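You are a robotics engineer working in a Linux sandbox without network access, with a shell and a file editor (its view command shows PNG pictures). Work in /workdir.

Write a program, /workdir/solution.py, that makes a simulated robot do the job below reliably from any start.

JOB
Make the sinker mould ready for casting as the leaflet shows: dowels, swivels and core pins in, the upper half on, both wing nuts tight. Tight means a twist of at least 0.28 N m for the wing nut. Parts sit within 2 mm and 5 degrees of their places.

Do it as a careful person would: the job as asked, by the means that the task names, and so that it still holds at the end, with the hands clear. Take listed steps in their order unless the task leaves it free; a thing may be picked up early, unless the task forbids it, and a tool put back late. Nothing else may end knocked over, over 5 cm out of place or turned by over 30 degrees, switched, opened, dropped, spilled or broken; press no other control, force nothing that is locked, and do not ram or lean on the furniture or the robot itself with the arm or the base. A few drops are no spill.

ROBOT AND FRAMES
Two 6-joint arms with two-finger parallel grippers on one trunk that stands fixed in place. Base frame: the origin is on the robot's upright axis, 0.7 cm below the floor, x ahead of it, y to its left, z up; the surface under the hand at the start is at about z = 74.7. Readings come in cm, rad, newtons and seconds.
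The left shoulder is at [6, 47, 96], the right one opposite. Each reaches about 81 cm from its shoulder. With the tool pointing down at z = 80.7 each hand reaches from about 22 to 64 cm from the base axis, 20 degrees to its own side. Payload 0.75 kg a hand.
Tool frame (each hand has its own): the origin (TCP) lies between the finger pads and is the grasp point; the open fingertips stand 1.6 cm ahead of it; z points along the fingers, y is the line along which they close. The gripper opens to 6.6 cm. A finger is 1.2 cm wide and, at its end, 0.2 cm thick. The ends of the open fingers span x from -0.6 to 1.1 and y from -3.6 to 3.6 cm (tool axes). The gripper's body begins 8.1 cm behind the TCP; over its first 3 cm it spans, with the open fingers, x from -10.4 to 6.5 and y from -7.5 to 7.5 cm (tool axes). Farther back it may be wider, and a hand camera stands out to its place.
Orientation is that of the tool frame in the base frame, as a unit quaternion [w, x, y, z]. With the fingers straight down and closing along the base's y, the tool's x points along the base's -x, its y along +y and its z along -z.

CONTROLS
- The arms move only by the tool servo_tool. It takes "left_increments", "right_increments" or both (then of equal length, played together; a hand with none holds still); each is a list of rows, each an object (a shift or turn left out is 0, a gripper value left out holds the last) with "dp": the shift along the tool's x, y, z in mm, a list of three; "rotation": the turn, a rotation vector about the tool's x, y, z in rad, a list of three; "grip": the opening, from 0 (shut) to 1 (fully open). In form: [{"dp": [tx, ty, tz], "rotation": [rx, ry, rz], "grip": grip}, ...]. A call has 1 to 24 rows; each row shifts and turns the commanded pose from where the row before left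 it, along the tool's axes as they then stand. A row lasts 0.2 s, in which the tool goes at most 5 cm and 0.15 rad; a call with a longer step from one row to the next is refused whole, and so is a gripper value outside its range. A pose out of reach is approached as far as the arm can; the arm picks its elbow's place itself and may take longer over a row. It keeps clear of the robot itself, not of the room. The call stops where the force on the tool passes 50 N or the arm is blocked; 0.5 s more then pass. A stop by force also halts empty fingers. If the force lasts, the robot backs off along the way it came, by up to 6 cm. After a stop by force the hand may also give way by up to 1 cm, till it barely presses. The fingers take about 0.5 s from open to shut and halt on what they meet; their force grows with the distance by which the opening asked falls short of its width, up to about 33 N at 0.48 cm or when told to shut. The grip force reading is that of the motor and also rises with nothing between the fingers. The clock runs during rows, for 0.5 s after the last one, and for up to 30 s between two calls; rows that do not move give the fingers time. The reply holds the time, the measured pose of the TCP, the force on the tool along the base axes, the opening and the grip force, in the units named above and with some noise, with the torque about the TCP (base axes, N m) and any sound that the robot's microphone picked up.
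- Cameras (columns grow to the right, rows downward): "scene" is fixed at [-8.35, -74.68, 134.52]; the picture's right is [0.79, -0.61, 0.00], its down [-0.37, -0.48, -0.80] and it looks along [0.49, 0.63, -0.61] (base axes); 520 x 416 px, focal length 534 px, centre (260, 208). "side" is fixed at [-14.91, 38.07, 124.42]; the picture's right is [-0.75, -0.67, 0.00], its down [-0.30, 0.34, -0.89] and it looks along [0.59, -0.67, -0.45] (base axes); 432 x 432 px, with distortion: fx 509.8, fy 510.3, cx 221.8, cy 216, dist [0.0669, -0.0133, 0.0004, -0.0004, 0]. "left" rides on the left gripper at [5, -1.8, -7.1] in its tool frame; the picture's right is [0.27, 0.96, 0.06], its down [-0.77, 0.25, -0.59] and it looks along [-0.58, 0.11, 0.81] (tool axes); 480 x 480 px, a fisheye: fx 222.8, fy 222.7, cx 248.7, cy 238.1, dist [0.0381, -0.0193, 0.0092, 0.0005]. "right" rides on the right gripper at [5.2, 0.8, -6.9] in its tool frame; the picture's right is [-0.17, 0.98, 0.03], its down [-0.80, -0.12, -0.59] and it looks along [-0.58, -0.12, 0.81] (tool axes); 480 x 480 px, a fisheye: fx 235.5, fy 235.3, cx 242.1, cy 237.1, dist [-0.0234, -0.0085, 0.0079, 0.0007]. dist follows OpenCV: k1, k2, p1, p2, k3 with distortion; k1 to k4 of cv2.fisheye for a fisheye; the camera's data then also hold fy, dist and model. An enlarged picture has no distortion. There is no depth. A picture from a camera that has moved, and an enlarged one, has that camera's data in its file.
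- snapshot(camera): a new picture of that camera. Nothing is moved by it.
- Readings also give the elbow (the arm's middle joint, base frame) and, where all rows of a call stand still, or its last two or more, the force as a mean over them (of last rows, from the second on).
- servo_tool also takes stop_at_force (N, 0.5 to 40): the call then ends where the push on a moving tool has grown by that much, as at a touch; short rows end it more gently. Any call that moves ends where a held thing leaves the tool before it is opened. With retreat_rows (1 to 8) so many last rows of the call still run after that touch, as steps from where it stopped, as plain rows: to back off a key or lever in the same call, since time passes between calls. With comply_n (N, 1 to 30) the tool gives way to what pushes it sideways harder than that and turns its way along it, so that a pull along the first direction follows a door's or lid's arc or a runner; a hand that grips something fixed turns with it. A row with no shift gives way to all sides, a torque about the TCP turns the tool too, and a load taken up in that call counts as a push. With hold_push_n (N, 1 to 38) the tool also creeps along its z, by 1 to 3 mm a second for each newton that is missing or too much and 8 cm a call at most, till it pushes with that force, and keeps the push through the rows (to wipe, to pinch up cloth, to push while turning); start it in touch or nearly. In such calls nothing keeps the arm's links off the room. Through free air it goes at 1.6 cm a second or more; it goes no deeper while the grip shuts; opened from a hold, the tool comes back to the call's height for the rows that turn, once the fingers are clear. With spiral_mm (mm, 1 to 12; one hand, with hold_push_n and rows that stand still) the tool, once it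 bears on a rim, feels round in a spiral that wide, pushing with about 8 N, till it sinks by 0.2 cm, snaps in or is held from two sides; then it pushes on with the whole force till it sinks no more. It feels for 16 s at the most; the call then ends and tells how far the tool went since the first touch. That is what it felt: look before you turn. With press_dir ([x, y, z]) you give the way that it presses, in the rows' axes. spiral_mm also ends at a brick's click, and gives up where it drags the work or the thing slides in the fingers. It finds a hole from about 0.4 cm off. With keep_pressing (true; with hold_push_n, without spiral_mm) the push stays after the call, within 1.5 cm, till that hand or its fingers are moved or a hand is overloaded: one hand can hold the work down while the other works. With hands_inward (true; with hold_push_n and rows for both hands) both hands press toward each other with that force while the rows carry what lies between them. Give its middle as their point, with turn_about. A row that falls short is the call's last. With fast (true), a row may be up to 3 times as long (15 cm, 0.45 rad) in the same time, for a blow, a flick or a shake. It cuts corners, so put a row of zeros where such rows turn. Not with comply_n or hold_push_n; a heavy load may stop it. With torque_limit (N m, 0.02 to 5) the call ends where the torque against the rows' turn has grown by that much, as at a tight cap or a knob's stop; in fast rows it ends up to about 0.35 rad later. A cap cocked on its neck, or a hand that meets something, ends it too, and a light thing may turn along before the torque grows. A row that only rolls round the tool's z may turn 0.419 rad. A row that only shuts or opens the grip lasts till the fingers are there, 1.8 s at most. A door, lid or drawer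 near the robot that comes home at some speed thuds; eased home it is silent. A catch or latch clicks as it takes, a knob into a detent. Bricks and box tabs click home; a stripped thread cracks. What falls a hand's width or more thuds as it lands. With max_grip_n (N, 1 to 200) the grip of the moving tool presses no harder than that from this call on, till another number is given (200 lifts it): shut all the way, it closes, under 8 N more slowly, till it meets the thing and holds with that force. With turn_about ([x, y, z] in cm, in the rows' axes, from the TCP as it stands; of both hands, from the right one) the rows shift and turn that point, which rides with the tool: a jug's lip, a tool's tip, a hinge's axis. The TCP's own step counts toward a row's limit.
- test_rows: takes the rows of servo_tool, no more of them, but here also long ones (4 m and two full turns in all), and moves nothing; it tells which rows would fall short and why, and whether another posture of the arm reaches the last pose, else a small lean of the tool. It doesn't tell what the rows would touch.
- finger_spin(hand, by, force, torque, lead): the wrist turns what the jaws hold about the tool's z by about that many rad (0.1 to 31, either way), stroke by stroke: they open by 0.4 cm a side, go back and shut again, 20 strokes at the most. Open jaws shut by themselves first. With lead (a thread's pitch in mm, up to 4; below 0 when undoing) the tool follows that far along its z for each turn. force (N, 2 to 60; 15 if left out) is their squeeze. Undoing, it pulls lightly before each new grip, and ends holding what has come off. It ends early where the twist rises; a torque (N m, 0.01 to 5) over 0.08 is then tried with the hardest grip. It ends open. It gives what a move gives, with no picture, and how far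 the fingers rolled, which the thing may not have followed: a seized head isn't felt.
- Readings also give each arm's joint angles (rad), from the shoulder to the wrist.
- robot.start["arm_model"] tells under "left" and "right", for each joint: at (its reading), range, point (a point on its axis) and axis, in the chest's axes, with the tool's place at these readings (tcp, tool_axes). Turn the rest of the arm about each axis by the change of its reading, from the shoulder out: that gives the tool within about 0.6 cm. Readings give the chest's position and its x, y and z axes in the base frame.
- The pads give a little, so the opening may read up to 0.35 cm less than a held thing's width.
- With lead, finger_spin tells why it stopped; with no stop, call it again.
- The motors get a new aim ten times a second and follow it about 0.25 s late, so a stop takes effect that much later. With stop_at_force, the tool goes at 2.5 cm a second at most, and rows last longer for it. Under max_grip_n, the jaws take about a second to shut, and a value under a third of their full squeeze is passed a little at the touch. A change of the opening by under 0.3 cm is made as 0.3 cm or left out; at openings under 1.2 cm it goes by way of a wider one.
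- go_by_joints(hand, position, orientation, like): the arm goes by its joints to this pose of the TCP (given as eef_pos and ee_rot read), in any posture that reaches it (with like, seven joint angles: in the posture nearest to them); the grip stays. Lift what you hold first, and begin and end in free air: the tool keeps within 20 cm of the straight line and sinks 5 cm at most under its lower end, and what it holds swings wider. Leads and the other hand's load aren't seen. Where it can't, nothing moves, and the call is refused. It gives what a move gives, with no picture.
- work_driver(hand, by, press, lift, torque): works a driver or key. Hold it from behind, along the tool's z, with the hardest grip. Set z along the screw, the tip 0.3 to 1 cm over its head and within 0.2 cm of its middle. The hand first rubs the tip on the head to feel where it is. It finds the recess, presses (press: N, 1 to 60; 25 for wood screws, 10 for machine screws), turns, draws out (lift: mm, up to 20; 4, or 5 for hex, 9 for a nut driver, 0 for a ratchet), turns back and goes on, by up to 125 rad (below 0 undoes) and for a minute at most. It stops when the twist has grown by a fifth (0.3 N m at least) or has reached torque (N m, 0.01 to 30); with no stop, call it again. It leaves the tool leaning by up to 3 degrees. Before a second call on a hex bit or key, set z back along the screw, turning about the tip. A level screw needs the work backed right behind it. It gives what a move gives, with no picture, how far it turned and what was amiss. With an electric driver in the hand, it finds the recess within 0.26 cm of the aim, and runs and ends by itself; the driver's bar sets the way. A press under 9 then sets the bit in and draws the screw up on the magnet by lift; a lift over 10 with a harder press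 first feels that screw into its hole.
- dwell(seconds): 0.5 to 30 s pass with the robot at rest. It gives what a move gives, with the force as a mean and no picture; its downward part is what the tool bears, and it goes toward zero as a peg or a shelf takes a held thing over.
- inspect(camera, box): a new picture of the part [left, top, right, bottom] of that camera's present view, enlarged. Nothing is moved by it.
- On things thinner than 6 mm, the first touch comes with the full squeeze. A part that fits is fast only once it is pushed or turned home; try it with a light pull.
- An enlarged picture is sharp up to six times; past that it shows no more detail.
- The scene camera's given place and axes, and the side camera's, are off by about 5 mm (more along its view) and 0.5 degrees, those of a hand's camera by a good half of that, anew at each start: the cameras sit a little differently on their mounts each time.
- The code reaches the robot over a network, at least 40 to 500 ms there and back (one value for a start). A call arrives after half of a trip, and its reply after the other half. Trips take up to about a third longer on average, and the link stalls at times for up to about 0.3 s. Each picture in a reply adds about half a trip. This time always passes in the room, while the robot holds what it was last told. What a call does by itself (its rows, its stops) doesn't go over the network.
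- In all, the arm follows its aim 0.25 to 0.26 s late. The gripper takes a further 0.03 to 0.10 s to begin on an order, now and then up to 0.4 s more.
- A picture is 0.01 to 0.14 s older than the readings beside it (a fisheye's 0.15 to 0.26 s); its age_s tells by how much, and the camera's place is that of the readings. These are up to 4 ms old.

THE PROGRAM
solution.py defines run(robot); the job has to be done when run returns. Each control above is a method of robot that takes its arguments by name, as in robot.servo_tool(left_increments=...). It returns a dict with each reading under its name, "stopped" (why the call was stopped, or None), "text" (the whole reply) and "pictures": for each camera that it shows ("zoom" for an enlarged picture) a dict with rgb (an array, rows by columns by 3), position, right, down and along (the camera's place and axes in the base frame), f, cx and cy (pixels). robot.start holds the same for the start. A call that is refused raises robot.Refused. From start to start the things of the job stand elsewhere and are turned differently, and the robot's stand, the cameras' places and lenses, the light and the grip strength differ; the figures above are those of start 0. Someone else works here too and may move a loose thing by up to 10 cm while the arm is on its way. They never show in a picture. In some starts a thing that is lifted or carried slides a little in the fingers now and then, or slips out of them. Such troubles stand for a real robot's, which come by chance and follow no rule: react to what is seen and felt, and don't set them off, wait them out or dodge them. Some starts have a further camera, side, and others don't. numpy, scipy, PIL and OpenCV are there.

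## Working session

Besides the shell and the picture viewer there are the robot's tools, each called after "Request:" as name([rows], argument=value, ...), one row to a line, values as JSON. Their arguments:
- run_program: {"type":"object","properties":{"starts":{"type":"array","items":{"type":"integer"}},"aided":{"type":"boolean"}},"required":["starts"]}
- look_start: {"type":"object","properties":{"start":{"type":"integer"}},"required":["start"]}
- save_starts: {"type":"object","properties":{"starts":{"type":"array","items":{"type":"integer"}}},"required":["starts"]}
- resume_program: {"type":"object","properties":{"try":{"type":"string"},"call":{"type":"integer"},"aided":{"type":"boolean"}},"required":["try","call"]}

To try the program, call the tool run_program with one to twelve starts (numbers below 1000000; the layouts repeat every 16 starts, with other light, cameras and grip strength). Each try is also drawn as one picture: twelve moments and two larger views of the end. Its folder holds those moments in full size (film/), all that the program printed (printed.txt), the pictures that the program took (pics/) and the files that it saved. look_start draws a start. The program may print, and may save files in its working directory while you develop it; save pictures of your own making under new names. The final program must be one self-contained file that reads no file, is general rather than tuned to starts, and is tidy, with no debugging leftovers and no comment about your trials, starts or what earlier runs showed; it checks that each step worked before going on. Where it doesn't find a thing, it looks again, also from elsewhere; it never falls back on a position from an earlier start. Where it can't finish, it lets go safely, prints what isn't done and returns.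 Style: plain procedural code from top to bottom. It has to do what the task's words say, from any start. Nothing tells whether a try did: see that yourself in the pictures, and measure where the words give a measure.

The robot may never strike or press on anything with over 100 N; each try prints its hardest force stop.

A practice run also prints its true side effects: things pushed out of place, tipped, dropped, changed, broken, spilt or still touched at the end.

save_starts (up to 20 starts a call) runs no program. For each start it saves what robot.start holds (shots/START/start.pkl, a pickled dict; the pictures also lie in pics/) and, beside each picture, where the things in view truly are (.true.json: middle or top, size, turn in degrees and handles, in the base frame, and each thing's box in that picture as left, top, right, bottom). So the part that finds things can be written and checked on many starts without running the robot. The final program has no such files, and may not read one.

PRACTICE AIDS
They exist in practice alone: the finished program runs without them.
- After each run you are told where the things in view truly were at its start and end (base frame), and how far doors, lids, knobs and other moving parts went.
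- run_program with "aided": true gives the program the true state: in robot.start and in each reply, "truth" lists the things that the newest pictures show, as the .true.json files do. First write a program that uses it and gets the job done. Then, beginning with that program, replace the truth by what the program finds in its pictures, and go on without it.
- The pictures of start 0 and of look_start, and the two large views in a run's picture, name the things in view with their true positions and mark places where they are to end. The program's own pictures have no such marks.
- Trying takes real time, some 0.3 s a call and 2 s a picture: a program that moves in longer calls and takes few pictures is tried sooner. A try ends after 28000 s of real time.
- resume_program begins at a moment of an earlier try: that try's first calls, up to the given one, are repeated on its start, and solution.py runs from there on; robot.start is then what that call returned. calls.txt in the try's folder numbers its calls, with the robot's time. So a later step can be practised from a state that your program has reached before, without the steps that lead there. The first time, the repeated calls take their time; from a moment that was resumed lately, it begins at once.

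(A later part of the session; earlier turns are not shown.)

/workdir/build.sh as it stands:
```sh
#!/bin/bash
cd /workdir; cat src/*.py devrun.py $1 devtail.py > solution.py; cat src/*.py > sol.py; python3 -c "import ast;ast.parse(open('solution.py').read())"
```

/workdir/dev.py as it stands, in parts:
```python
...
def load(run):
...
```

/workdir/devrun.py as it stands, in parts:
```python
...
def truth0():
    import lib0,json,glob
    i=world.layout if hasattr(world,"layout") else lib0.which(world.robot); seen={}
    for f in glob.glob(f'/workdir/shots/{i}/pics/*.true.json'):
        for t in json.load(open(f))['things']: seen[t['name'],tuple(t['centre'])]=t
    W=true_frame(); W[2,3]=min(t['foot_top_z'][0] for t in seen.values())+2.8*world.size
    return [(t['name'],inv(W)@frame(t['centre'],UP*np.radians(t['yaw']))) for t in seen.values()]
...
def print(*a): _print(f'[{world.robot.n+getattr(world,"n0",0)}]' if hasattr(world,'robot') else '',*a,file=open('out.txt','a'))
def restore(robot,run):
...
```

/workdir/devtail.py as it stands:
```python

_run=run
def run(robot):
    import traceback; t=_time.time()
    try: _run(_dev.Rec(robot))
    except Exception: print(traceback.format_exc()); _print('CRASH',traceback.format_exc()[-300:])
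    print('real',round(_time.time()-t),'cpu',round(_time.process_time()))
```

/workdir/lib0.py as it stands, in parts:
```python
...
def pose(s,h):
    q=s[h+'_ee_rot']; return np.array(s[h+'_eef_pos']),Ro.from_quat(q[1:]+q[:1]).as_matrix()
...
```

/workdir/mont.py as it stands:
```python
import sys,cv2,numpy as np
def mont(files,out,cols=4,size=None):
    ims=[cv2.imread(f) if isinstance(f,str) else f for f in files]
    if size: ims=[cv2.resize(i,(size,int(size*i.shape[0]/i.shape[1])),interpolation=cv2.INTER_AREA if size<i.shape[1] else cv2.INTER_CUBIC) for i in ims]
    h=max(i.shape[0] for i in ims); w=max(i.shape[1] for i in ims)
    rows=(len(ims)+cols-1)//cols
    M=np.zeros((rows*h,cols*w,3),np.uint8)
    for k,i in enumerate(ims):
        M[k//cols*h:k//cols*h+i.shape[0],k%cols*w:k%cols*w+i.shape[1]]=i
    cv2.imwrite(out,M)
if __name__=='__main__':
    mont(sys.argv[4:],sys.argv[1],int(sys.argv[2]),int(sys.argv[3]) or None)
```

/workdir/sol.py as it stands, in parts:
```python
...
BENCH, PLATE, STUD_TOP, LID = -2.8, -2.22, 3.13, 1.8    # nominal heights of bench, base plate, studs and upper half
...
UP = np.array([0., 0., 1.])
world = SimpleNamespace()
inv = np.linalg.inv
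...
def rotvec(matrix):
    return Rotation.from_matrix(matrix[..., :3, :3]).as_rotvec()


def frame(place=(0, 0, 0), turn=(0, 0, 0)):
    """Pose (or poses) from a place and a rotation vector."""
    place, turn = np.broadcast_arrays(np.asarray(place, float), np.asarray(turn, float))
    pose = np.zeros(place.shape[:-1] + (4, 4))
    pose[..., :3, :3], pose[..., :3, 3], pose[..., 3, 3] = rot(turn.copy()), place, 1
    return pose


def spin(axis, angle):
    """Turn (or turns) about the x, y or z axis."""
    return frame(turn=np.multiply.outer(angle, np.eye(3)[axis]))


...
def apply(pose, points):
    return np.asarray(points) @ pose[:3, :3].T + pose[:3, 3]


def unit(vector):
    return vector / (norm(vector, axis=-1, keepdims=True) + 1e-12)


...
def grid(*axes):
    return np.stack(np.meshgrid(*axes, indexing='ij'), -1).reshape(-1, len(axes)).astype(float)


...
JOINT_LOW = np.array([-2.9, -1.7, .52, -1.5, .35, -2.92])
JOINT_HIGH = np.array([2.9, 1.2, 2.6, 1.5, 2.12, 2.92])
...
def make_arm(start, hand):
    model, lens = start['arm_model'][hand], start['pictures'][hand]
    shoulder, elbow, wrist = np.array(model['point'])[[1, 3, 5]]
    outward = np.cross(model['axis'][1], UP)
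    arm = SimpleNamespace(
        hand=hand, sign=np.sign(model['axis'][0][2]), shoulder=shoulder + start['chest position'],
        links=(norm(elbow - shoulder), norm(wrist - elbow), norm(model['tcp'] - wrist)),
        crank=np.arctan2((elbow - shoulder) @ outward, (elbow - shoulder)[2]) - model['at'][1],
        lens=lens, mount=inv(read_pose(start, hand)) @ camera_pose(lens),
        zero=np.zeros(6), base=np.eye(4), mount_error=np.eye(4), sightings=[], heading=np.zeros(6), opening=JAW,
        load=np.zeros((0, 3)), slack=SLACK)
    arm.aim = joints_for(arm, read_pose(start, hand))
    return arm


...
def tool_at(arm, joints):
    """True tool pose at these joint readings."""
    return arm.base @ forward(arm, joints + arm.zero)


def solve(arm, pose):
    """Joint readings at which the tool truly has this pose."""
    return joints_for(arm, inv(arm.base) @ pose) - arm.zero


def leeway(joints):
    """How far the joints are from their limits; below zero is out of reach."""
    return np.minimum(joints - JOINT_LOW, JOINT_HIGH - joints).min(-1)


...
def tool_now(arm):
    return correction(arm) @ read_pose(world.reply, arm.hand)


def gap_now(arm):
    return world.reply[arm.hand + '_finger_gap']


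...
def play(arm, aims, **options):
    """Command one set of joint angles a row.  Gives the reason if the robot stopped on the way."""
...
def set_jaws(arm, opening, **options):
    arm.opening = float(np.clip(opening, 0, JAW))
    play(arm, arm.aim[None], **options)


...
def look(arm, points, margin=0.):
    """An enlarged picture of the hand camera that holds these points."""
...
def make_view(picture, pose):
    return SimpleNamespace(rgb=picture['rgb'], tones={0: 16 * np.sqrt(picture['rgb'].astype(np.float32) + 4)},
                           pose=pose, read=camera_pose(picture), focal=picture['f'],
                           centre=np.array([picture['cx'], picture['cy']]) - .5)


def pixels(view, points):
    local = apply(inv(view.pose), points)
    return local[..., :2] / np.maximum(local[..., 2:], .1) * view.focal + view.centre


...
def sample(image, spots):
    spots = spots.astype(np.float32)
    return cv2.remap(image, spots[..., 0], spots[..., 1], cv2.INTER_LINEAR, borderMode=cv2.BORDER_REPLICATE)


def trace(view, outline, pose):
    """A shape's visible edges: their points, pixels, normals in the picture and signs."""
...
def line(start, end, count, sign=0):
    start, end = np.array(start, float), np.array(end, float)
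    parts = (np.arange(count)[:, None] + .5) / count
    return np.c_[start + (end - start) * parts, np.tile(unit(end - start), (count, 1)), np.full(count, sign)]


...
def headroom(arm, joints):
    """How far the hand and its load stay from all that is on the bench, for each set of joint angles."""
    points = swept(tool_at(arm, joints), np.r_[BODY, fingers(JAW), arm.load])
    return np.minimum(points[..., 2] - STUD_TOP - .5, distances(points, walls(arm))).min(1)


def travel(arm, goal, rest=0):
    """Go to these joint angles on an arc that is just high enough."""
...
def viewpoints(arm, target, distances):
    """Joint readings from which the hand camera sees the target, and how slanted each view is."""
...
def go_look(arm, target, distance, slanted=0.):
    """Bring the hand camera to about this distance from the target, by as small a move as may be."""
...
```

View /workdir/tmp/m2.png

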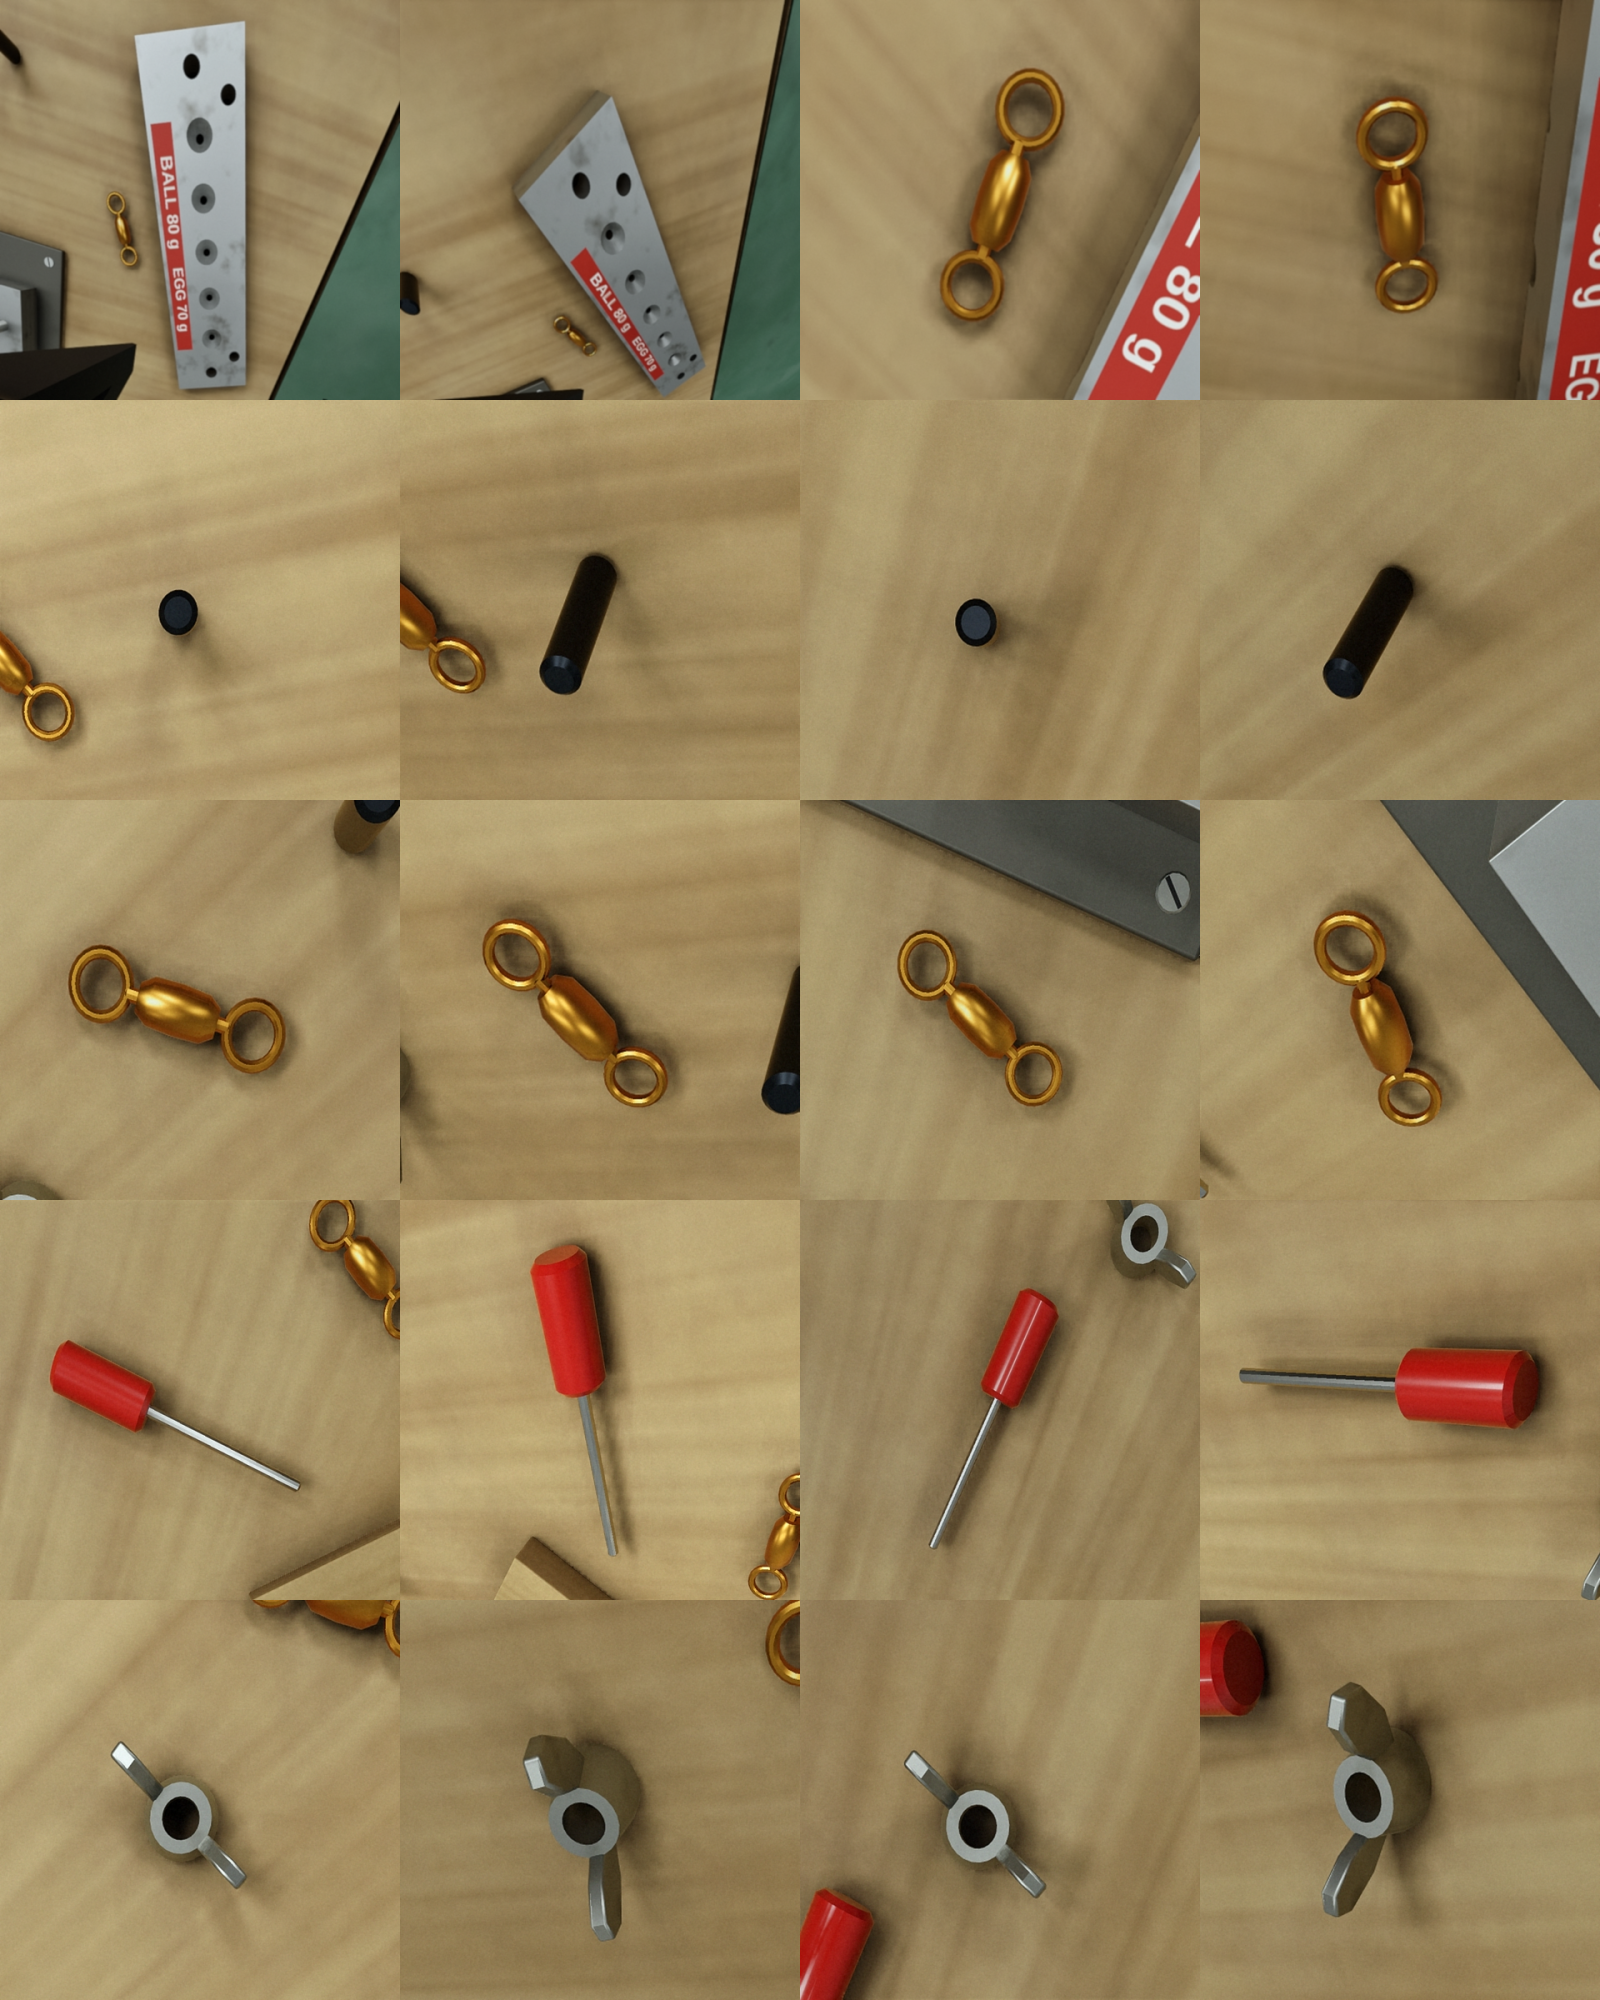

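```bash
cd /workdir && cat > dv.py <<'E'
"""offline helpers"""
import dev,cv2,numpy as np,sol,glob,pickle,sys
from sol import *
from mont import mont
np.set_printoptions(precision=3,suppress=True,linewidth=200)
def views(run):
    L=dev.load(run); pic={e[0]:e[3]['pictures']['zoom'] for e in L if e[1]=='inspect' and 'zoom' in e[3]['pictures']}; out=[]
    for e in L:
        if e[1]=='note' and 'view' in e[2]:
            out.append(SimpleNamespace(n=e[0],pic=pic[e[0]],**e[2]))
    return out
def V(x):
    world.size=x.size; return make_view(x.pic,x.pose)
def rect(v,P,hx,hy,k,step=.5):
    xs=np.arange(-hx*k,hx*k)/k; ys=-np.arange(-hy*k,hy*k)/k
    X,Y=np.meshgrid(xs,ys); im=sample(v.rgb,pixels(v,apply(P,np.stack([X,Y,0*X],-1)*world.size)))[:,:,::-1].copy()
    im=(255*(im/255.)**.7).astype(np.uint8); o=im.copy()
    for g in np.arange(-12,12.01,step):
        c=(255,255,0) if abs(g-round(g))<.01 else (255,128,128)
        cv2.line(o,(int(round((g+hx)*k)),0),(int(round((g+hx)*k)),9999),c,1); cv2.line(o,(0,int(round((hy-g)*k))),(9999,int(round((hy-g)*k))),c,1)
    im=cv2.addWeighted(im,.65,o,.35,0); cv2.circle(im,(int(hx*k),int(hy*k)),3,(0,0,255),-1); return im
def draw(v,items,k=1,text=None,gamma=.8):
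    im=cv2.resize((255*(v.rgb[:,:,::-1]/255.)**gamma).astype(np.uint8),None,fx=k,fy=k,interpolation=cv2.INTER_CUBIC)
    for outline,P in items:
        for s in trace(v,outline,P)[1]:
            if abs(s).max()<5000: cv2.circle(im,tuple(int(x) for x in np.round(((s+.5)*k-.5)*4)),4,(0,255,0),-1,cv2.LINE_AA,2)
    if text: cv2.putText(im,text,(4,16),0,.55,(0,0,0),3); cv2.putText(im,text,(4,16),0,.55,(0,255,255),1)
    return im
E
cat > x2.py <<'E'
def run(robot):
    restore(robot,8); B,A=world.arms
    C=apply(A.base,[38,-5,92])
    js,sl=viewpoints(B,C+[0,0,0],[24]); j=js[np.argmax(sl+.05*apply(inv(B.base),tool_at(B,js)[:,:3,3])[:,1]-.05*abs(js[:,5]))]
    P=tool_at(B,j); d=unit((C-P[:3,3])*[1,1,0]); P=frame(C)@frame(turn=np.cross(UP,d)*-.45)@frame(-C)@P; print(solve(B,P),headroom(B,solve(B,P)[None]))
    j=np.clip(solve(B,P),JOINT_LOW-.25,JOINT_HIGH)
    travel(B,j,1)
    for k in range(8):
        G=frame(C)@spin(2,np.arctan2(d[1],d[0])+k*np.pi/4)@spin(1,np.pi); q=solve(A,G)
        if leeway(q)<0 or k in (3,5,7): print(q); continue
        travel(A,q,1)
        for op in (1.5,6.6):
            set_jaws(A,op); play(A,A.aim[None]); world.tag=('grip',tool_now(A),gap_now(A),A.hand)
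            look(B,apply(tool_now(A),grid([-2,2],[-4,4] if op>2 else [-2.5,2.5],[-4,2])),2)
            if op>2: look(B,apply(tool_now(A),grid([-11,8],[-8,8],[-15,2])),2)
E
./build.sh x2.py; cat > t8.py <<'E'
from dv import *
X=[x for x in views('runs/008_start0') if x.tag]; ims=[]
def r(i,T,hx,hy,k): v=V(X[i]); P=X[i].tag[1].copy(); P[2,3]=BENCH*world.size; T=T.copy(); T[:3,3]*=world.size; return rect(v,P@T,hx,hy,k)
a=r(0,frame([0,0,1.8]),10.5,3.2,76)
b=np.hstack([r(8,frame([0,0,.435])@spin(2,np.pi/2),2.5,1.25,160),r(16,frame([0,0,1.2]),2.5,1.25,160)])
c=np.hstack([r(12,frame([0,0,.7])@spin(2,np.pi/2),5,1,160)])
d=np.hstack([r(i,frame([0,0,1])@spin(0,np.pi/2),2.5,1.25,160) for i in (17,19)])
cv2.imwrite('tmp/m.png',np.vstack([x[:,:1596] for x in (a,b,c,d)]))
E
python3 t8.py
```

```text
(no output)
```

View /workdir/tmp/m.png

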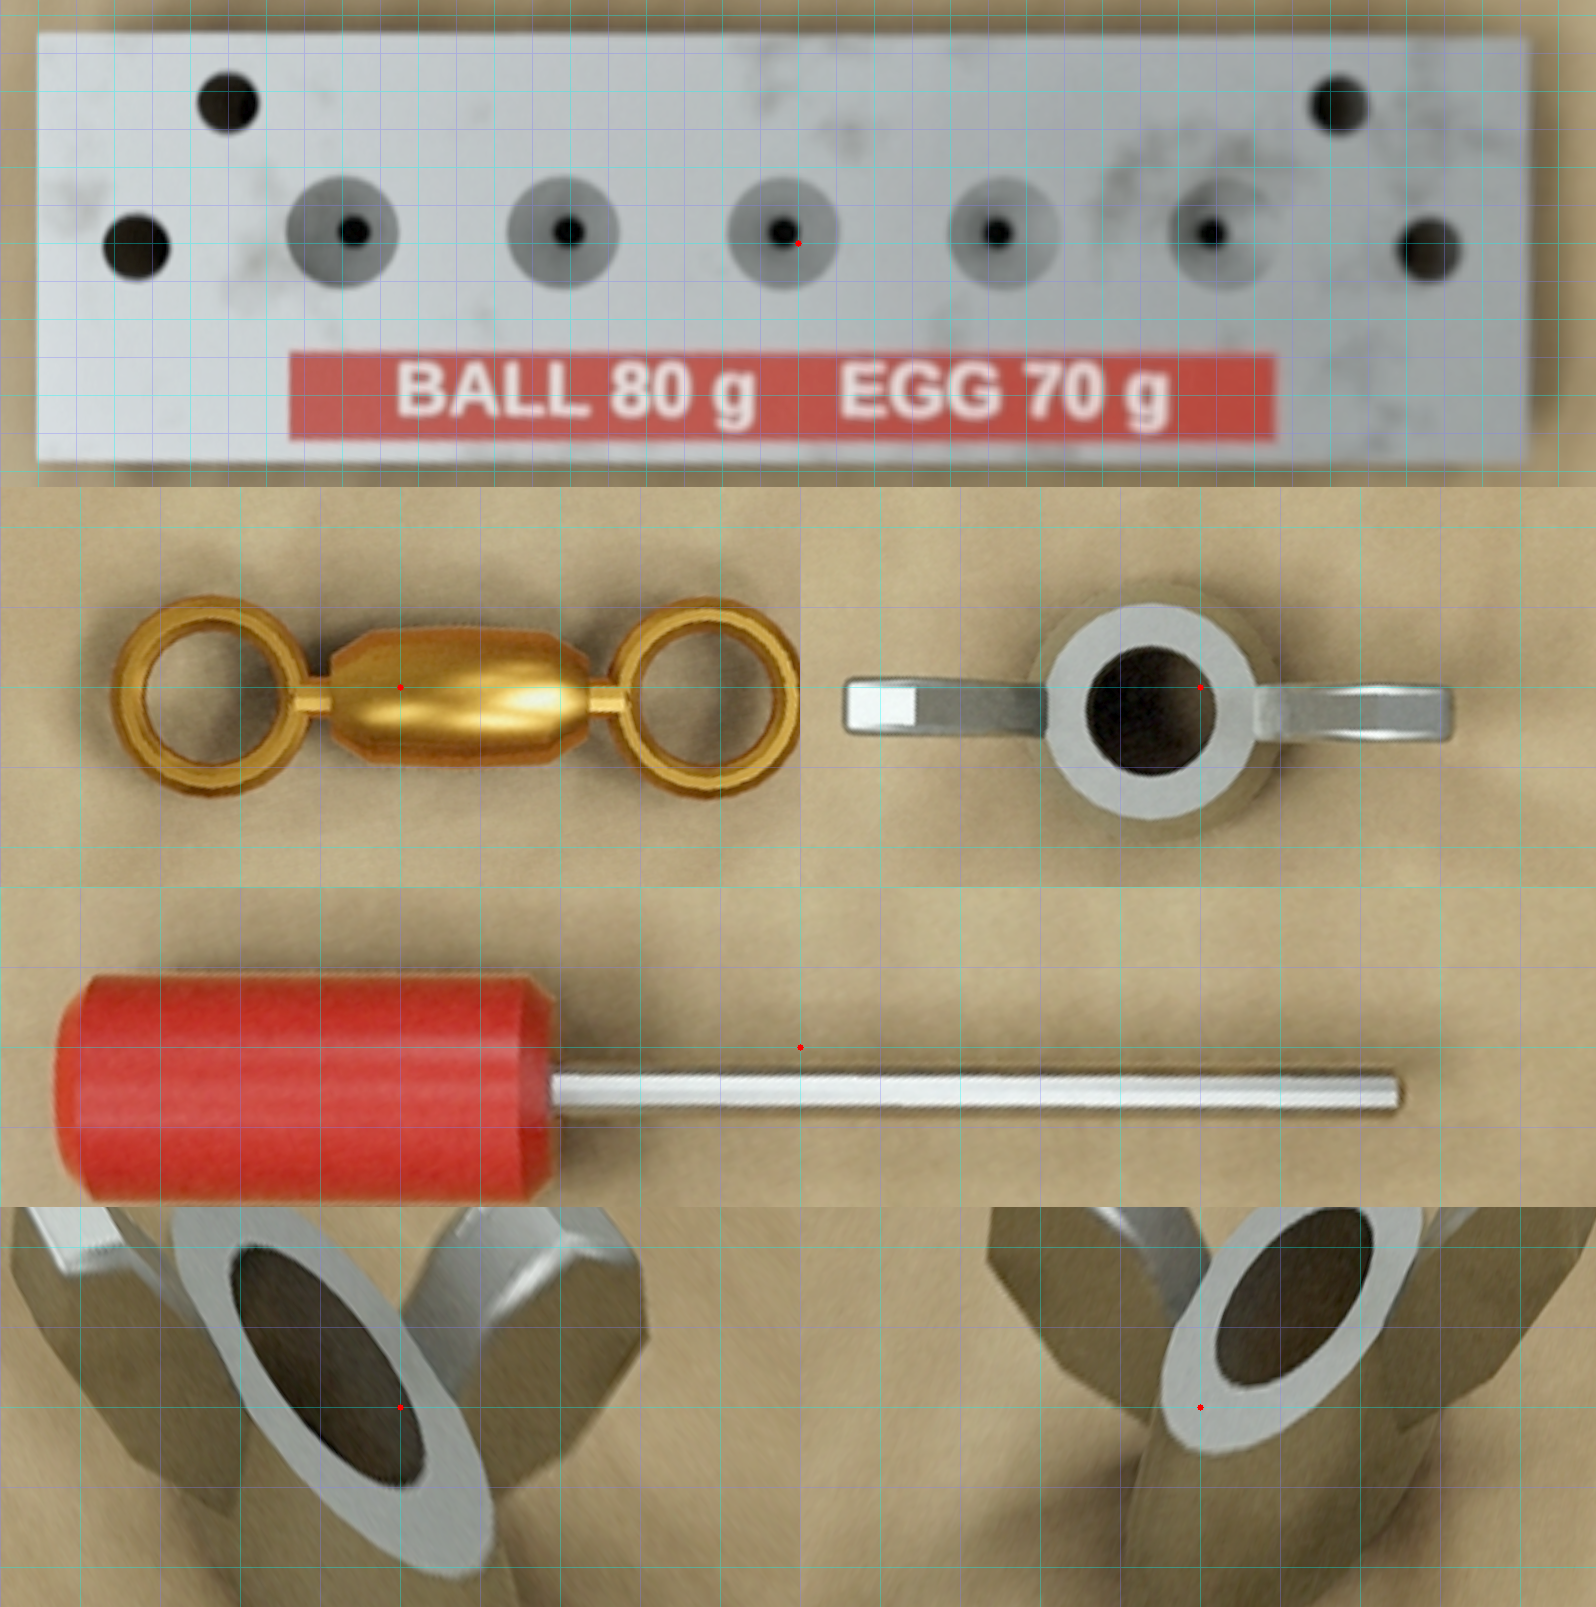

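Request:
resume_program(try="008_start0", call=61, aided=true)

```text
start 0: the program ran to its end; ended at 186 s after 41 calls; force stops 0; side effects: none; picture: runs/012_start0/film.png
truly, at the start (base frame, cm): upper mould half middle [39.0, 8.0, 75.5], turned 17.0 degrees; black dowel pin middle [32.4, -3.9, 76.1], turned -64.0 degrees; black dowel pin middle [45.1, -43.2, 76.1], turned -10.0 degrees; brass swivel middle [32.4, -8.0, 75.1], turned 121.0 degrees; brass swivel middle [39.0, 2.5, 75.1], turned -68.0 degrees; brass swivel middle [44.6, -25.8, 75.1], turned 66.0 degrees; red core pin middle [40.9, -30.7, 75.3], turned -97.0 degrees; red core pin middle [33.3, -47.1, 75.3], turned 170.0 degrees; wing nut middle [33.0, -12.7, 75.6], turned 6.0 degrees; wing nut middle [36.2, -41.1, 75.6], turned 156.0 degrees; dowel block middle [47.8, -33.5, 75.3], turned -137.0 degrees; red hook tin middle [36.9, -66.7, 75.5], turned -58.0 degrees; leaflet middle [68.4, -22.9, 87.9], turned -88.0 degrees
truly, at the end (base frame, cm): upper mould half middle [39.0, 8.0, 75.5], turned 17.0 degrees; black dowel pin middle [32.4, -3.9, 76.1], turned -64.0 degrees; black dowel pin middle [45.1, -43.2, 76.1], turned -10.0 degrees; brass swivel middle [32.4, -8.0, 75.1], turned 121.0 degrees; brass swivel middle [39.0, 2.5, 75.1], turned -68.0 degrees; brass swivel middle [44.6, -25.8, 75.1], turned 66.0 degrees; red core pin middle [40.9, -30.7, 75.3], turned -97.0 degrees; red core pin middle [33.3, -47.1, 75.3], turned 170.0 degrees; wing nut middle [33.0, -12.7, 75.6], turned 6.0 degrees; wing nut middle [36.2, -41.1, 75.6], turned 156.0 degrees; dowel block middle [47.8, -33.5, 75.3], turned -137.0 degrees; silver thumb nut middle [42.3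, 46.3, 75.6], turned -74.0 degrees; leaflet middle [68.4, -22.9, 87.9], turned -88.0 degrees; silver thumb nut middle [48.7, 45.4, 75.6], turned -74.0 degrees
```

```bash
cd /workdir && cat runs/012*/out.txt; cat > t8.py <<'E'
from dv import *
X=[x for x in views(12) if x.tag]; ims=[];big=[]
for i,x in enumerate(X):
    v=V(x); T=x.tag[1]; e=apply(inv(T),v.pose[:3,3]); print(i,e,x.tag[2]); world.size=1
    a=np.round(np.arctan2(e[1],e[0])/(np.pi/4))*np.pi/4
    P=T@spin(2,a-np.pi/2)@spin(0,-np.pi/2)
    if i//3==1: continue
    if i%3==0: ims.append(rect(v,P@frame([0,1,0]),3,3.5,66))
    if i%3==2: big.append(rect(v,P@frame([0,7,0]),12,10,16.5,1))
mont(ims+big,'tmp/m.png',len(ims))
E
python3 t8.py
```

```text
[0] restored /workdir/runs/008_start0/ck_61_cal.pkl
[0] [ 0.439  0.731  1.91   1.819  1.444 -0.01 ] [-5.269]
[25] [ 0.918  0.661  1.05  -0.005  1.441  0.196]
[33] [ 0.918  0.661  1.05  -0.005  1.441 -1.375]
[41] [ 0.918  0.661  1.05  -0.005  1.441 -2.946]
[41] real 24 cpu 1
0 [24.622 -4.686 -0.546] 1.49
1 [24.622 -4.686 -0.546] 6.57
2 [24.622 -4.686 -0.546] 6.57
3 [20.574 14.231 -0.605] 1.49
4 [20.574 14.231 -0.605] 6.57
5 [20.574 14.231 -0.605] 6.57
6 [ 4.755 24.375  0.373] 1.46
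7 [ 4.755 24.375  0.373] 6.54
8 [ 4.755 24.375  0.373] 6.54
9 [-24.419   4.611   0.327] 1.52
10 [-24.419   4.611   0.327] 6.6
11 [-24.419   4.611   0.327] 6.6
12 [ -4.436 -24.548   0.443] 1.46
13 [ -4.436 -24.548   0.443] 6.6
14 [ -4.436 -24.548   0.443] 6.6
```

View /workdir/tmp/m.png

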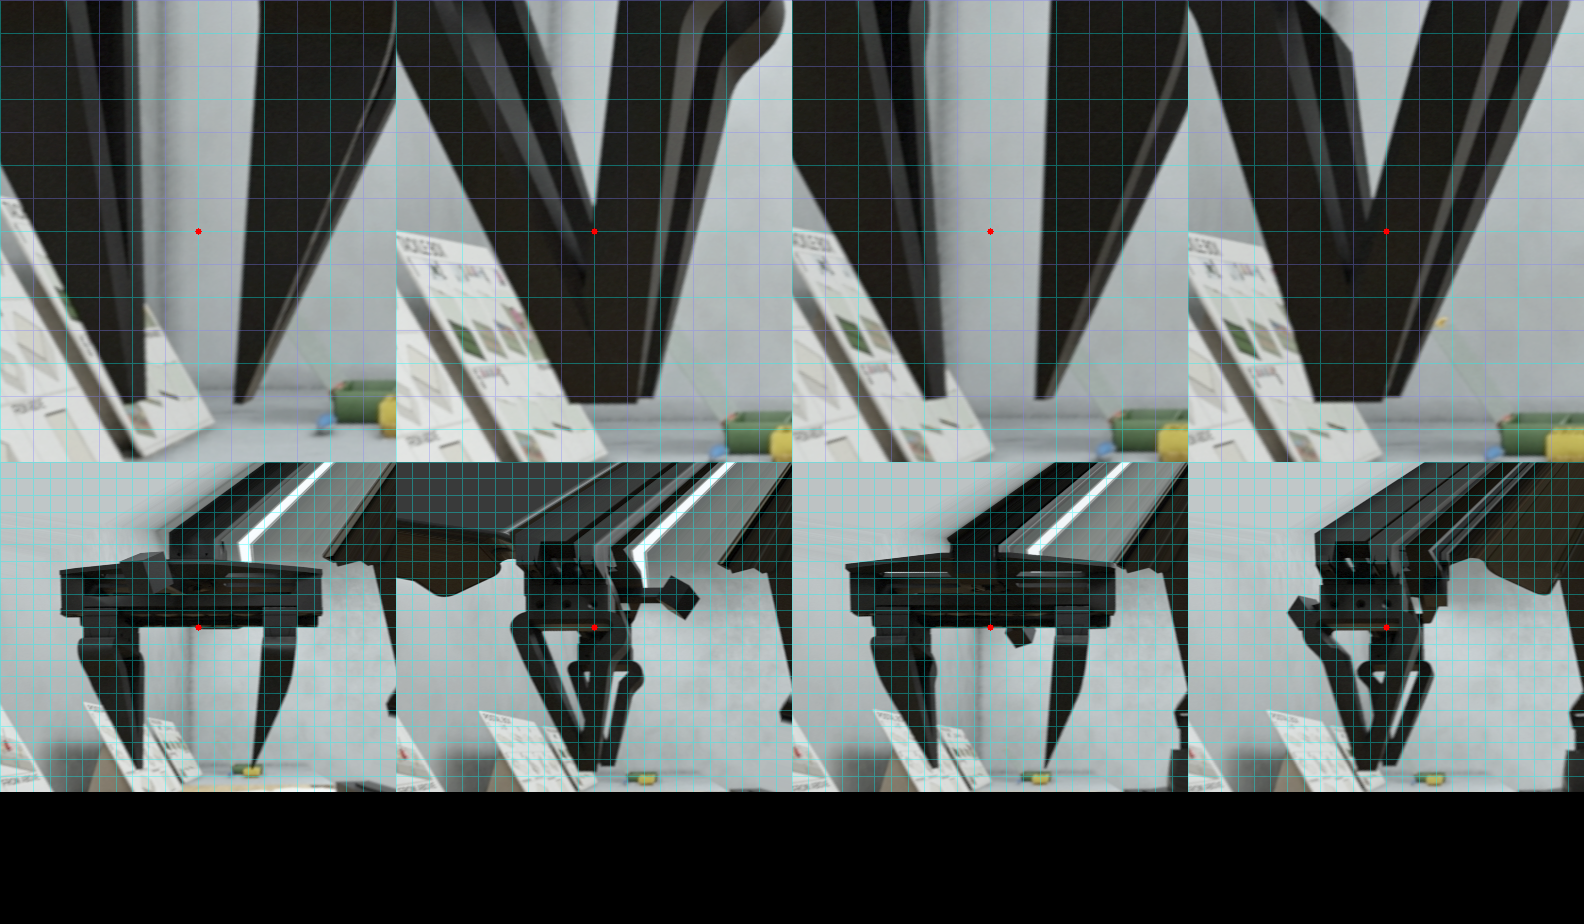

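```bash
cd /workdir
cat > x2.py <<'E'
def run(robot):
    restore(robot,8); B,A=world.arms
    Lf=[P for n,P in truth0() if n=='leaflet'][0]; print(Lf); Lf[2,3]=BENCH*world.size
    F=Lf@frame([0,-9.65,0])@spin(0,np.radians(63))
    C=apply(F,[14,6,0]); n=F[:3,2]
    best=None
    for roll in np.arange(0,6.3,.3):
      for tl in (0,.2,.4,.6):
        P=frame(C)@frame(turn=rotvec(F))@spin(0,-tl)@frame([0,0,19])@spin(2,roll)@spin(1,np.pi+.3)@frame(-A.mount[:3,3]); q=solve(A,P)
        sc=min(leeway(q),.1)*10-tl+min(headroom(A,q[None])[0],1)
        if best is None or sc>best[0]: best=sc,q,tl
    print(best); travel(A,best[1],1); world.tag=('leaf',F)
    look(A,apply(F,grid([7,21],[0,14],[0]))); look(A,apply(F,grid([9,21],[3,10],[0])));look(A,apply(F,grid([-24,24],[-3,32],[0])))
    robot.inspect(camera='scene',box=[280,20,520,280])
    go_look(A,np.zeros(3),36,.4); look(A,apply(F,grid([-30,30],[-3,32],[0])))
E
./build.sh x2.py
```

```text
(no output)
```

Request:
resume_program(try="008_start0", call=61, aided=true)

```text
start 0: the program ran to its end; ended at 149 s after 7 calls; force stops 0; side effects: none; picture: runs/013_start0/film.png
truly, at the start (base frame, cm): upper mould half middle [39.0, 8.0, 75.5], turned 17.0 degrees; black dowel pin middle [32.4, -3.9, 76.1], turned -64.0 degrees; black dowel pin middle [45.1, -43.2, 76.1], turned -10.0 degrees; brass swivel middle [32.4, -8.0, 75.1], turned 121.0 degrees; brass swivel middle [39.0, 2.5, 75.1], turned -68.0 degrees; brass swivel middle [44.6, -25.8, 75.1], turned 66.0 degrees; red core pin middle [40.9, -30.7, 75.3], turned -97.0 degrees; red core pin middle [33.3, -47.1, 75.3], turned 170.0 degrees; wing nut middle [33.0, -12.7, 75.6], turned 6.0 degrees; wing nut middle [36.2,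 -41.1, 75.6], turned 156.0 degrees; dowel block middle [47.8, -33.5, 75.3], turned -137.0 degrees; red hook tin middle [36.9, -66.7, 75.5], turned -58.0 degrees; leaflet middle [68.4, -22.9, 87.9], turned -88.0 degrees
truly, at the end (base frame, cm): upper mould half middle [39.0, 8.0, 75.5], turned 17.0 degrees; black dowel pin middle [32.4, -3.9, 76.1], turned -64.0 degrees; black dowel pin middle [45.1, -43.2, 76.1], turned -10.0 degrees; brass swivel middle [32.4, -8.0, 75.1], turned 121.0 degrees; brass swivel middle [39.0, 2.5, 75.1], turned -68.0 degrees; brass swivel middle [44.6, -25.8, 75.1], turned 66.0 degrees; red core pin middle [40.9, -30.7, 75.3], turned -97.0 degrees; red core pin middle [33.3, -47.1, 75.3], turned 170.0 degrees; wing nut middle [33.0, -12.7, 75.6], turned 6.0 degrees; wing nut middle [36.2, -41.1, 75.6], turned 156.0 degrees; silver thumb nut middle [42.3, 46.3, 75.6], turned -74.0 degrees; silver thumb nut middle [48.7, 45.4, 75.6], turned -74.0 degrees; washer rest middle [51.9, 60.5, 75.3], turned -93.0 degrees; dowel block middle [47.8, -33.5, 75.3], turned -137.0 degrees; leaflet middle [68.4, -22.9, 87.9], turned -88.0 degrees; boat reel frame middle [49.8, 77.9, 79.3], turned -93.0 degrees
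```

```bash
cd /workdir && cat runs/013*/out.txt; python3 mont.py tmp/m.png 3 520 runs/013*/pics/*zoom.png
```

```text
[0] restored /workdir/runs/008_start0/ck_61_cal.pkl
[0] [[ 1.   -0.09  0.    8.86]
 [ 0.09  1.    0.   23.32]
 [ 0.    0.    1.   10.57]
 [ 0.    0.    0.    1.  ]]
[0] (1.8, array([ 0.34,  0.34,  1.85, -0.74,  0.5 ,  0.4 ]), 0.2)
[7] real 5 cpu 1
```

View /workdir/tmp/m.png

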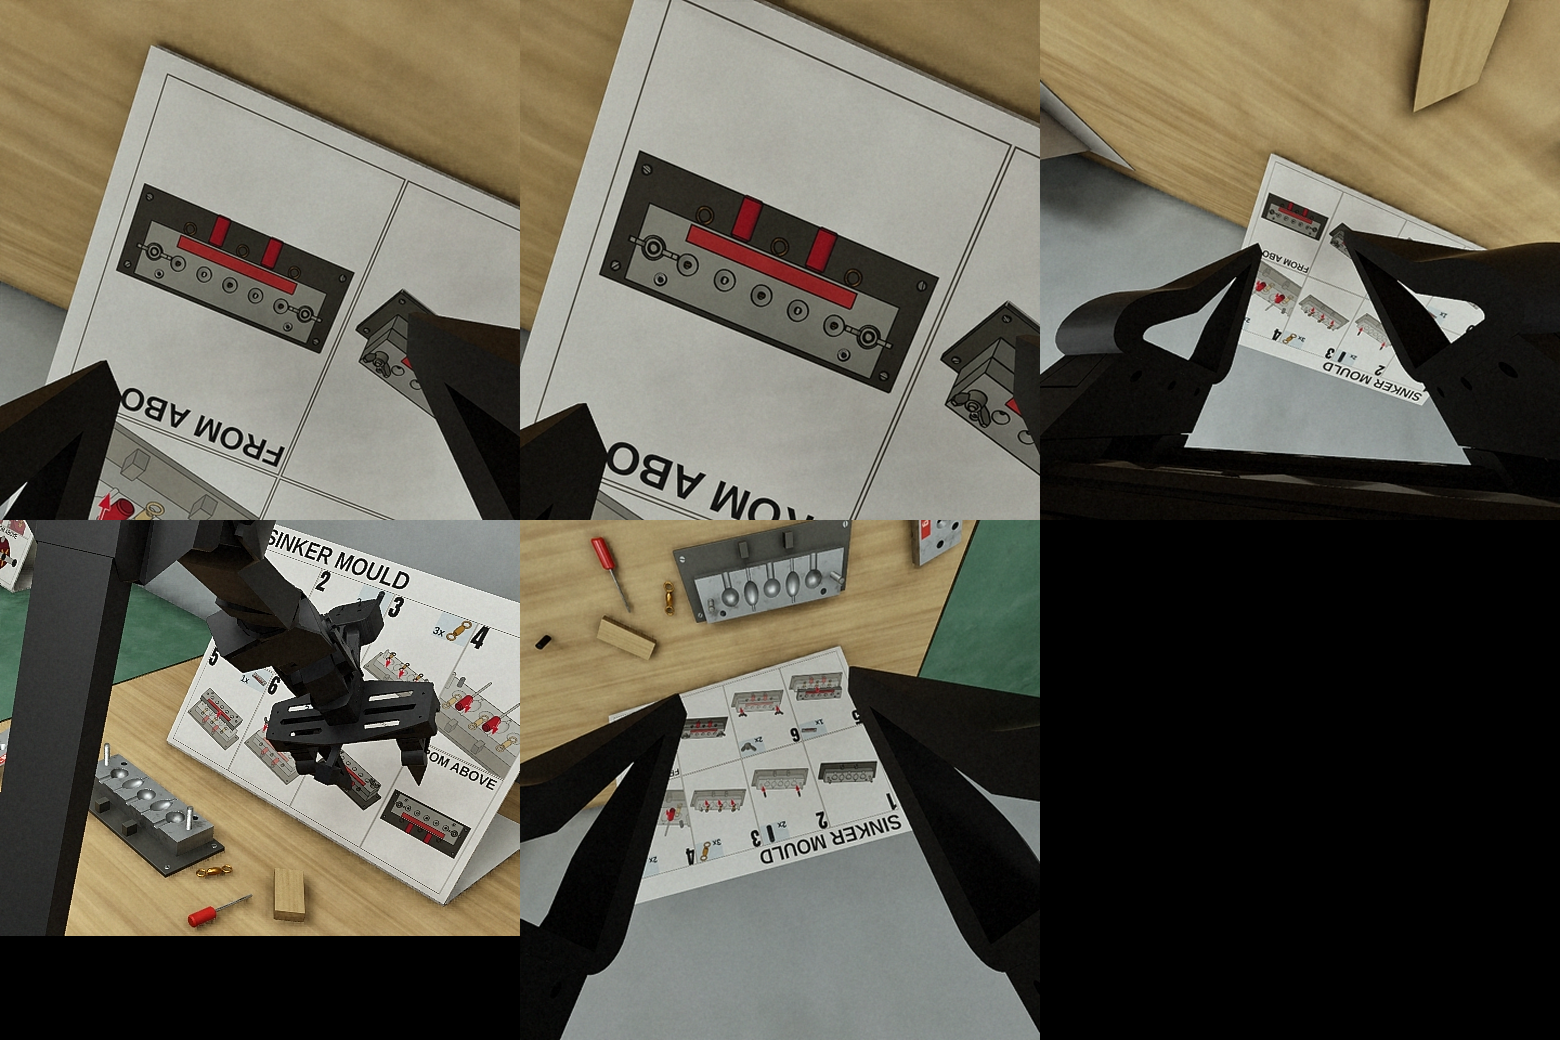

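```bash
cd /workdir && cat > t8.py <<'E'
from dv import *
X=views(13); im=X[1].pic['rgb'][:,:,::-1]
src=(np.float32([[936.5,278],[640,151],[599.5,275],[891,393]])-[520,0])*480/520
k=64; dst=np.float32([[-11.6,-5.8],[11.6,-5.8],[11.6,3.2],[-11.6,3.2]])
H=cv2.getPerspectiveTransform(np.float32(src),np.float32((dst*[1,-1]+[12.5,4])*k))
o=cv2.warpPerspective(im,H,(25*k,11*k),flags=cv2.INTER_CUBIC); o=(255*(o/255.)**.55).astype(np.uint8); p=o.copy()
for g in np.arange(0,11,.5): cv2.line(p,(0,int(g*k)),(9999,int(g*k)),(255,255,0) if g%1==0 else (255,128,128),1)
cv2.imwrite('tmp/m.png',cv2.addWeighted(o,.7,p,.3,0))
E
python3 t8.py
```

```text
(no output)
```

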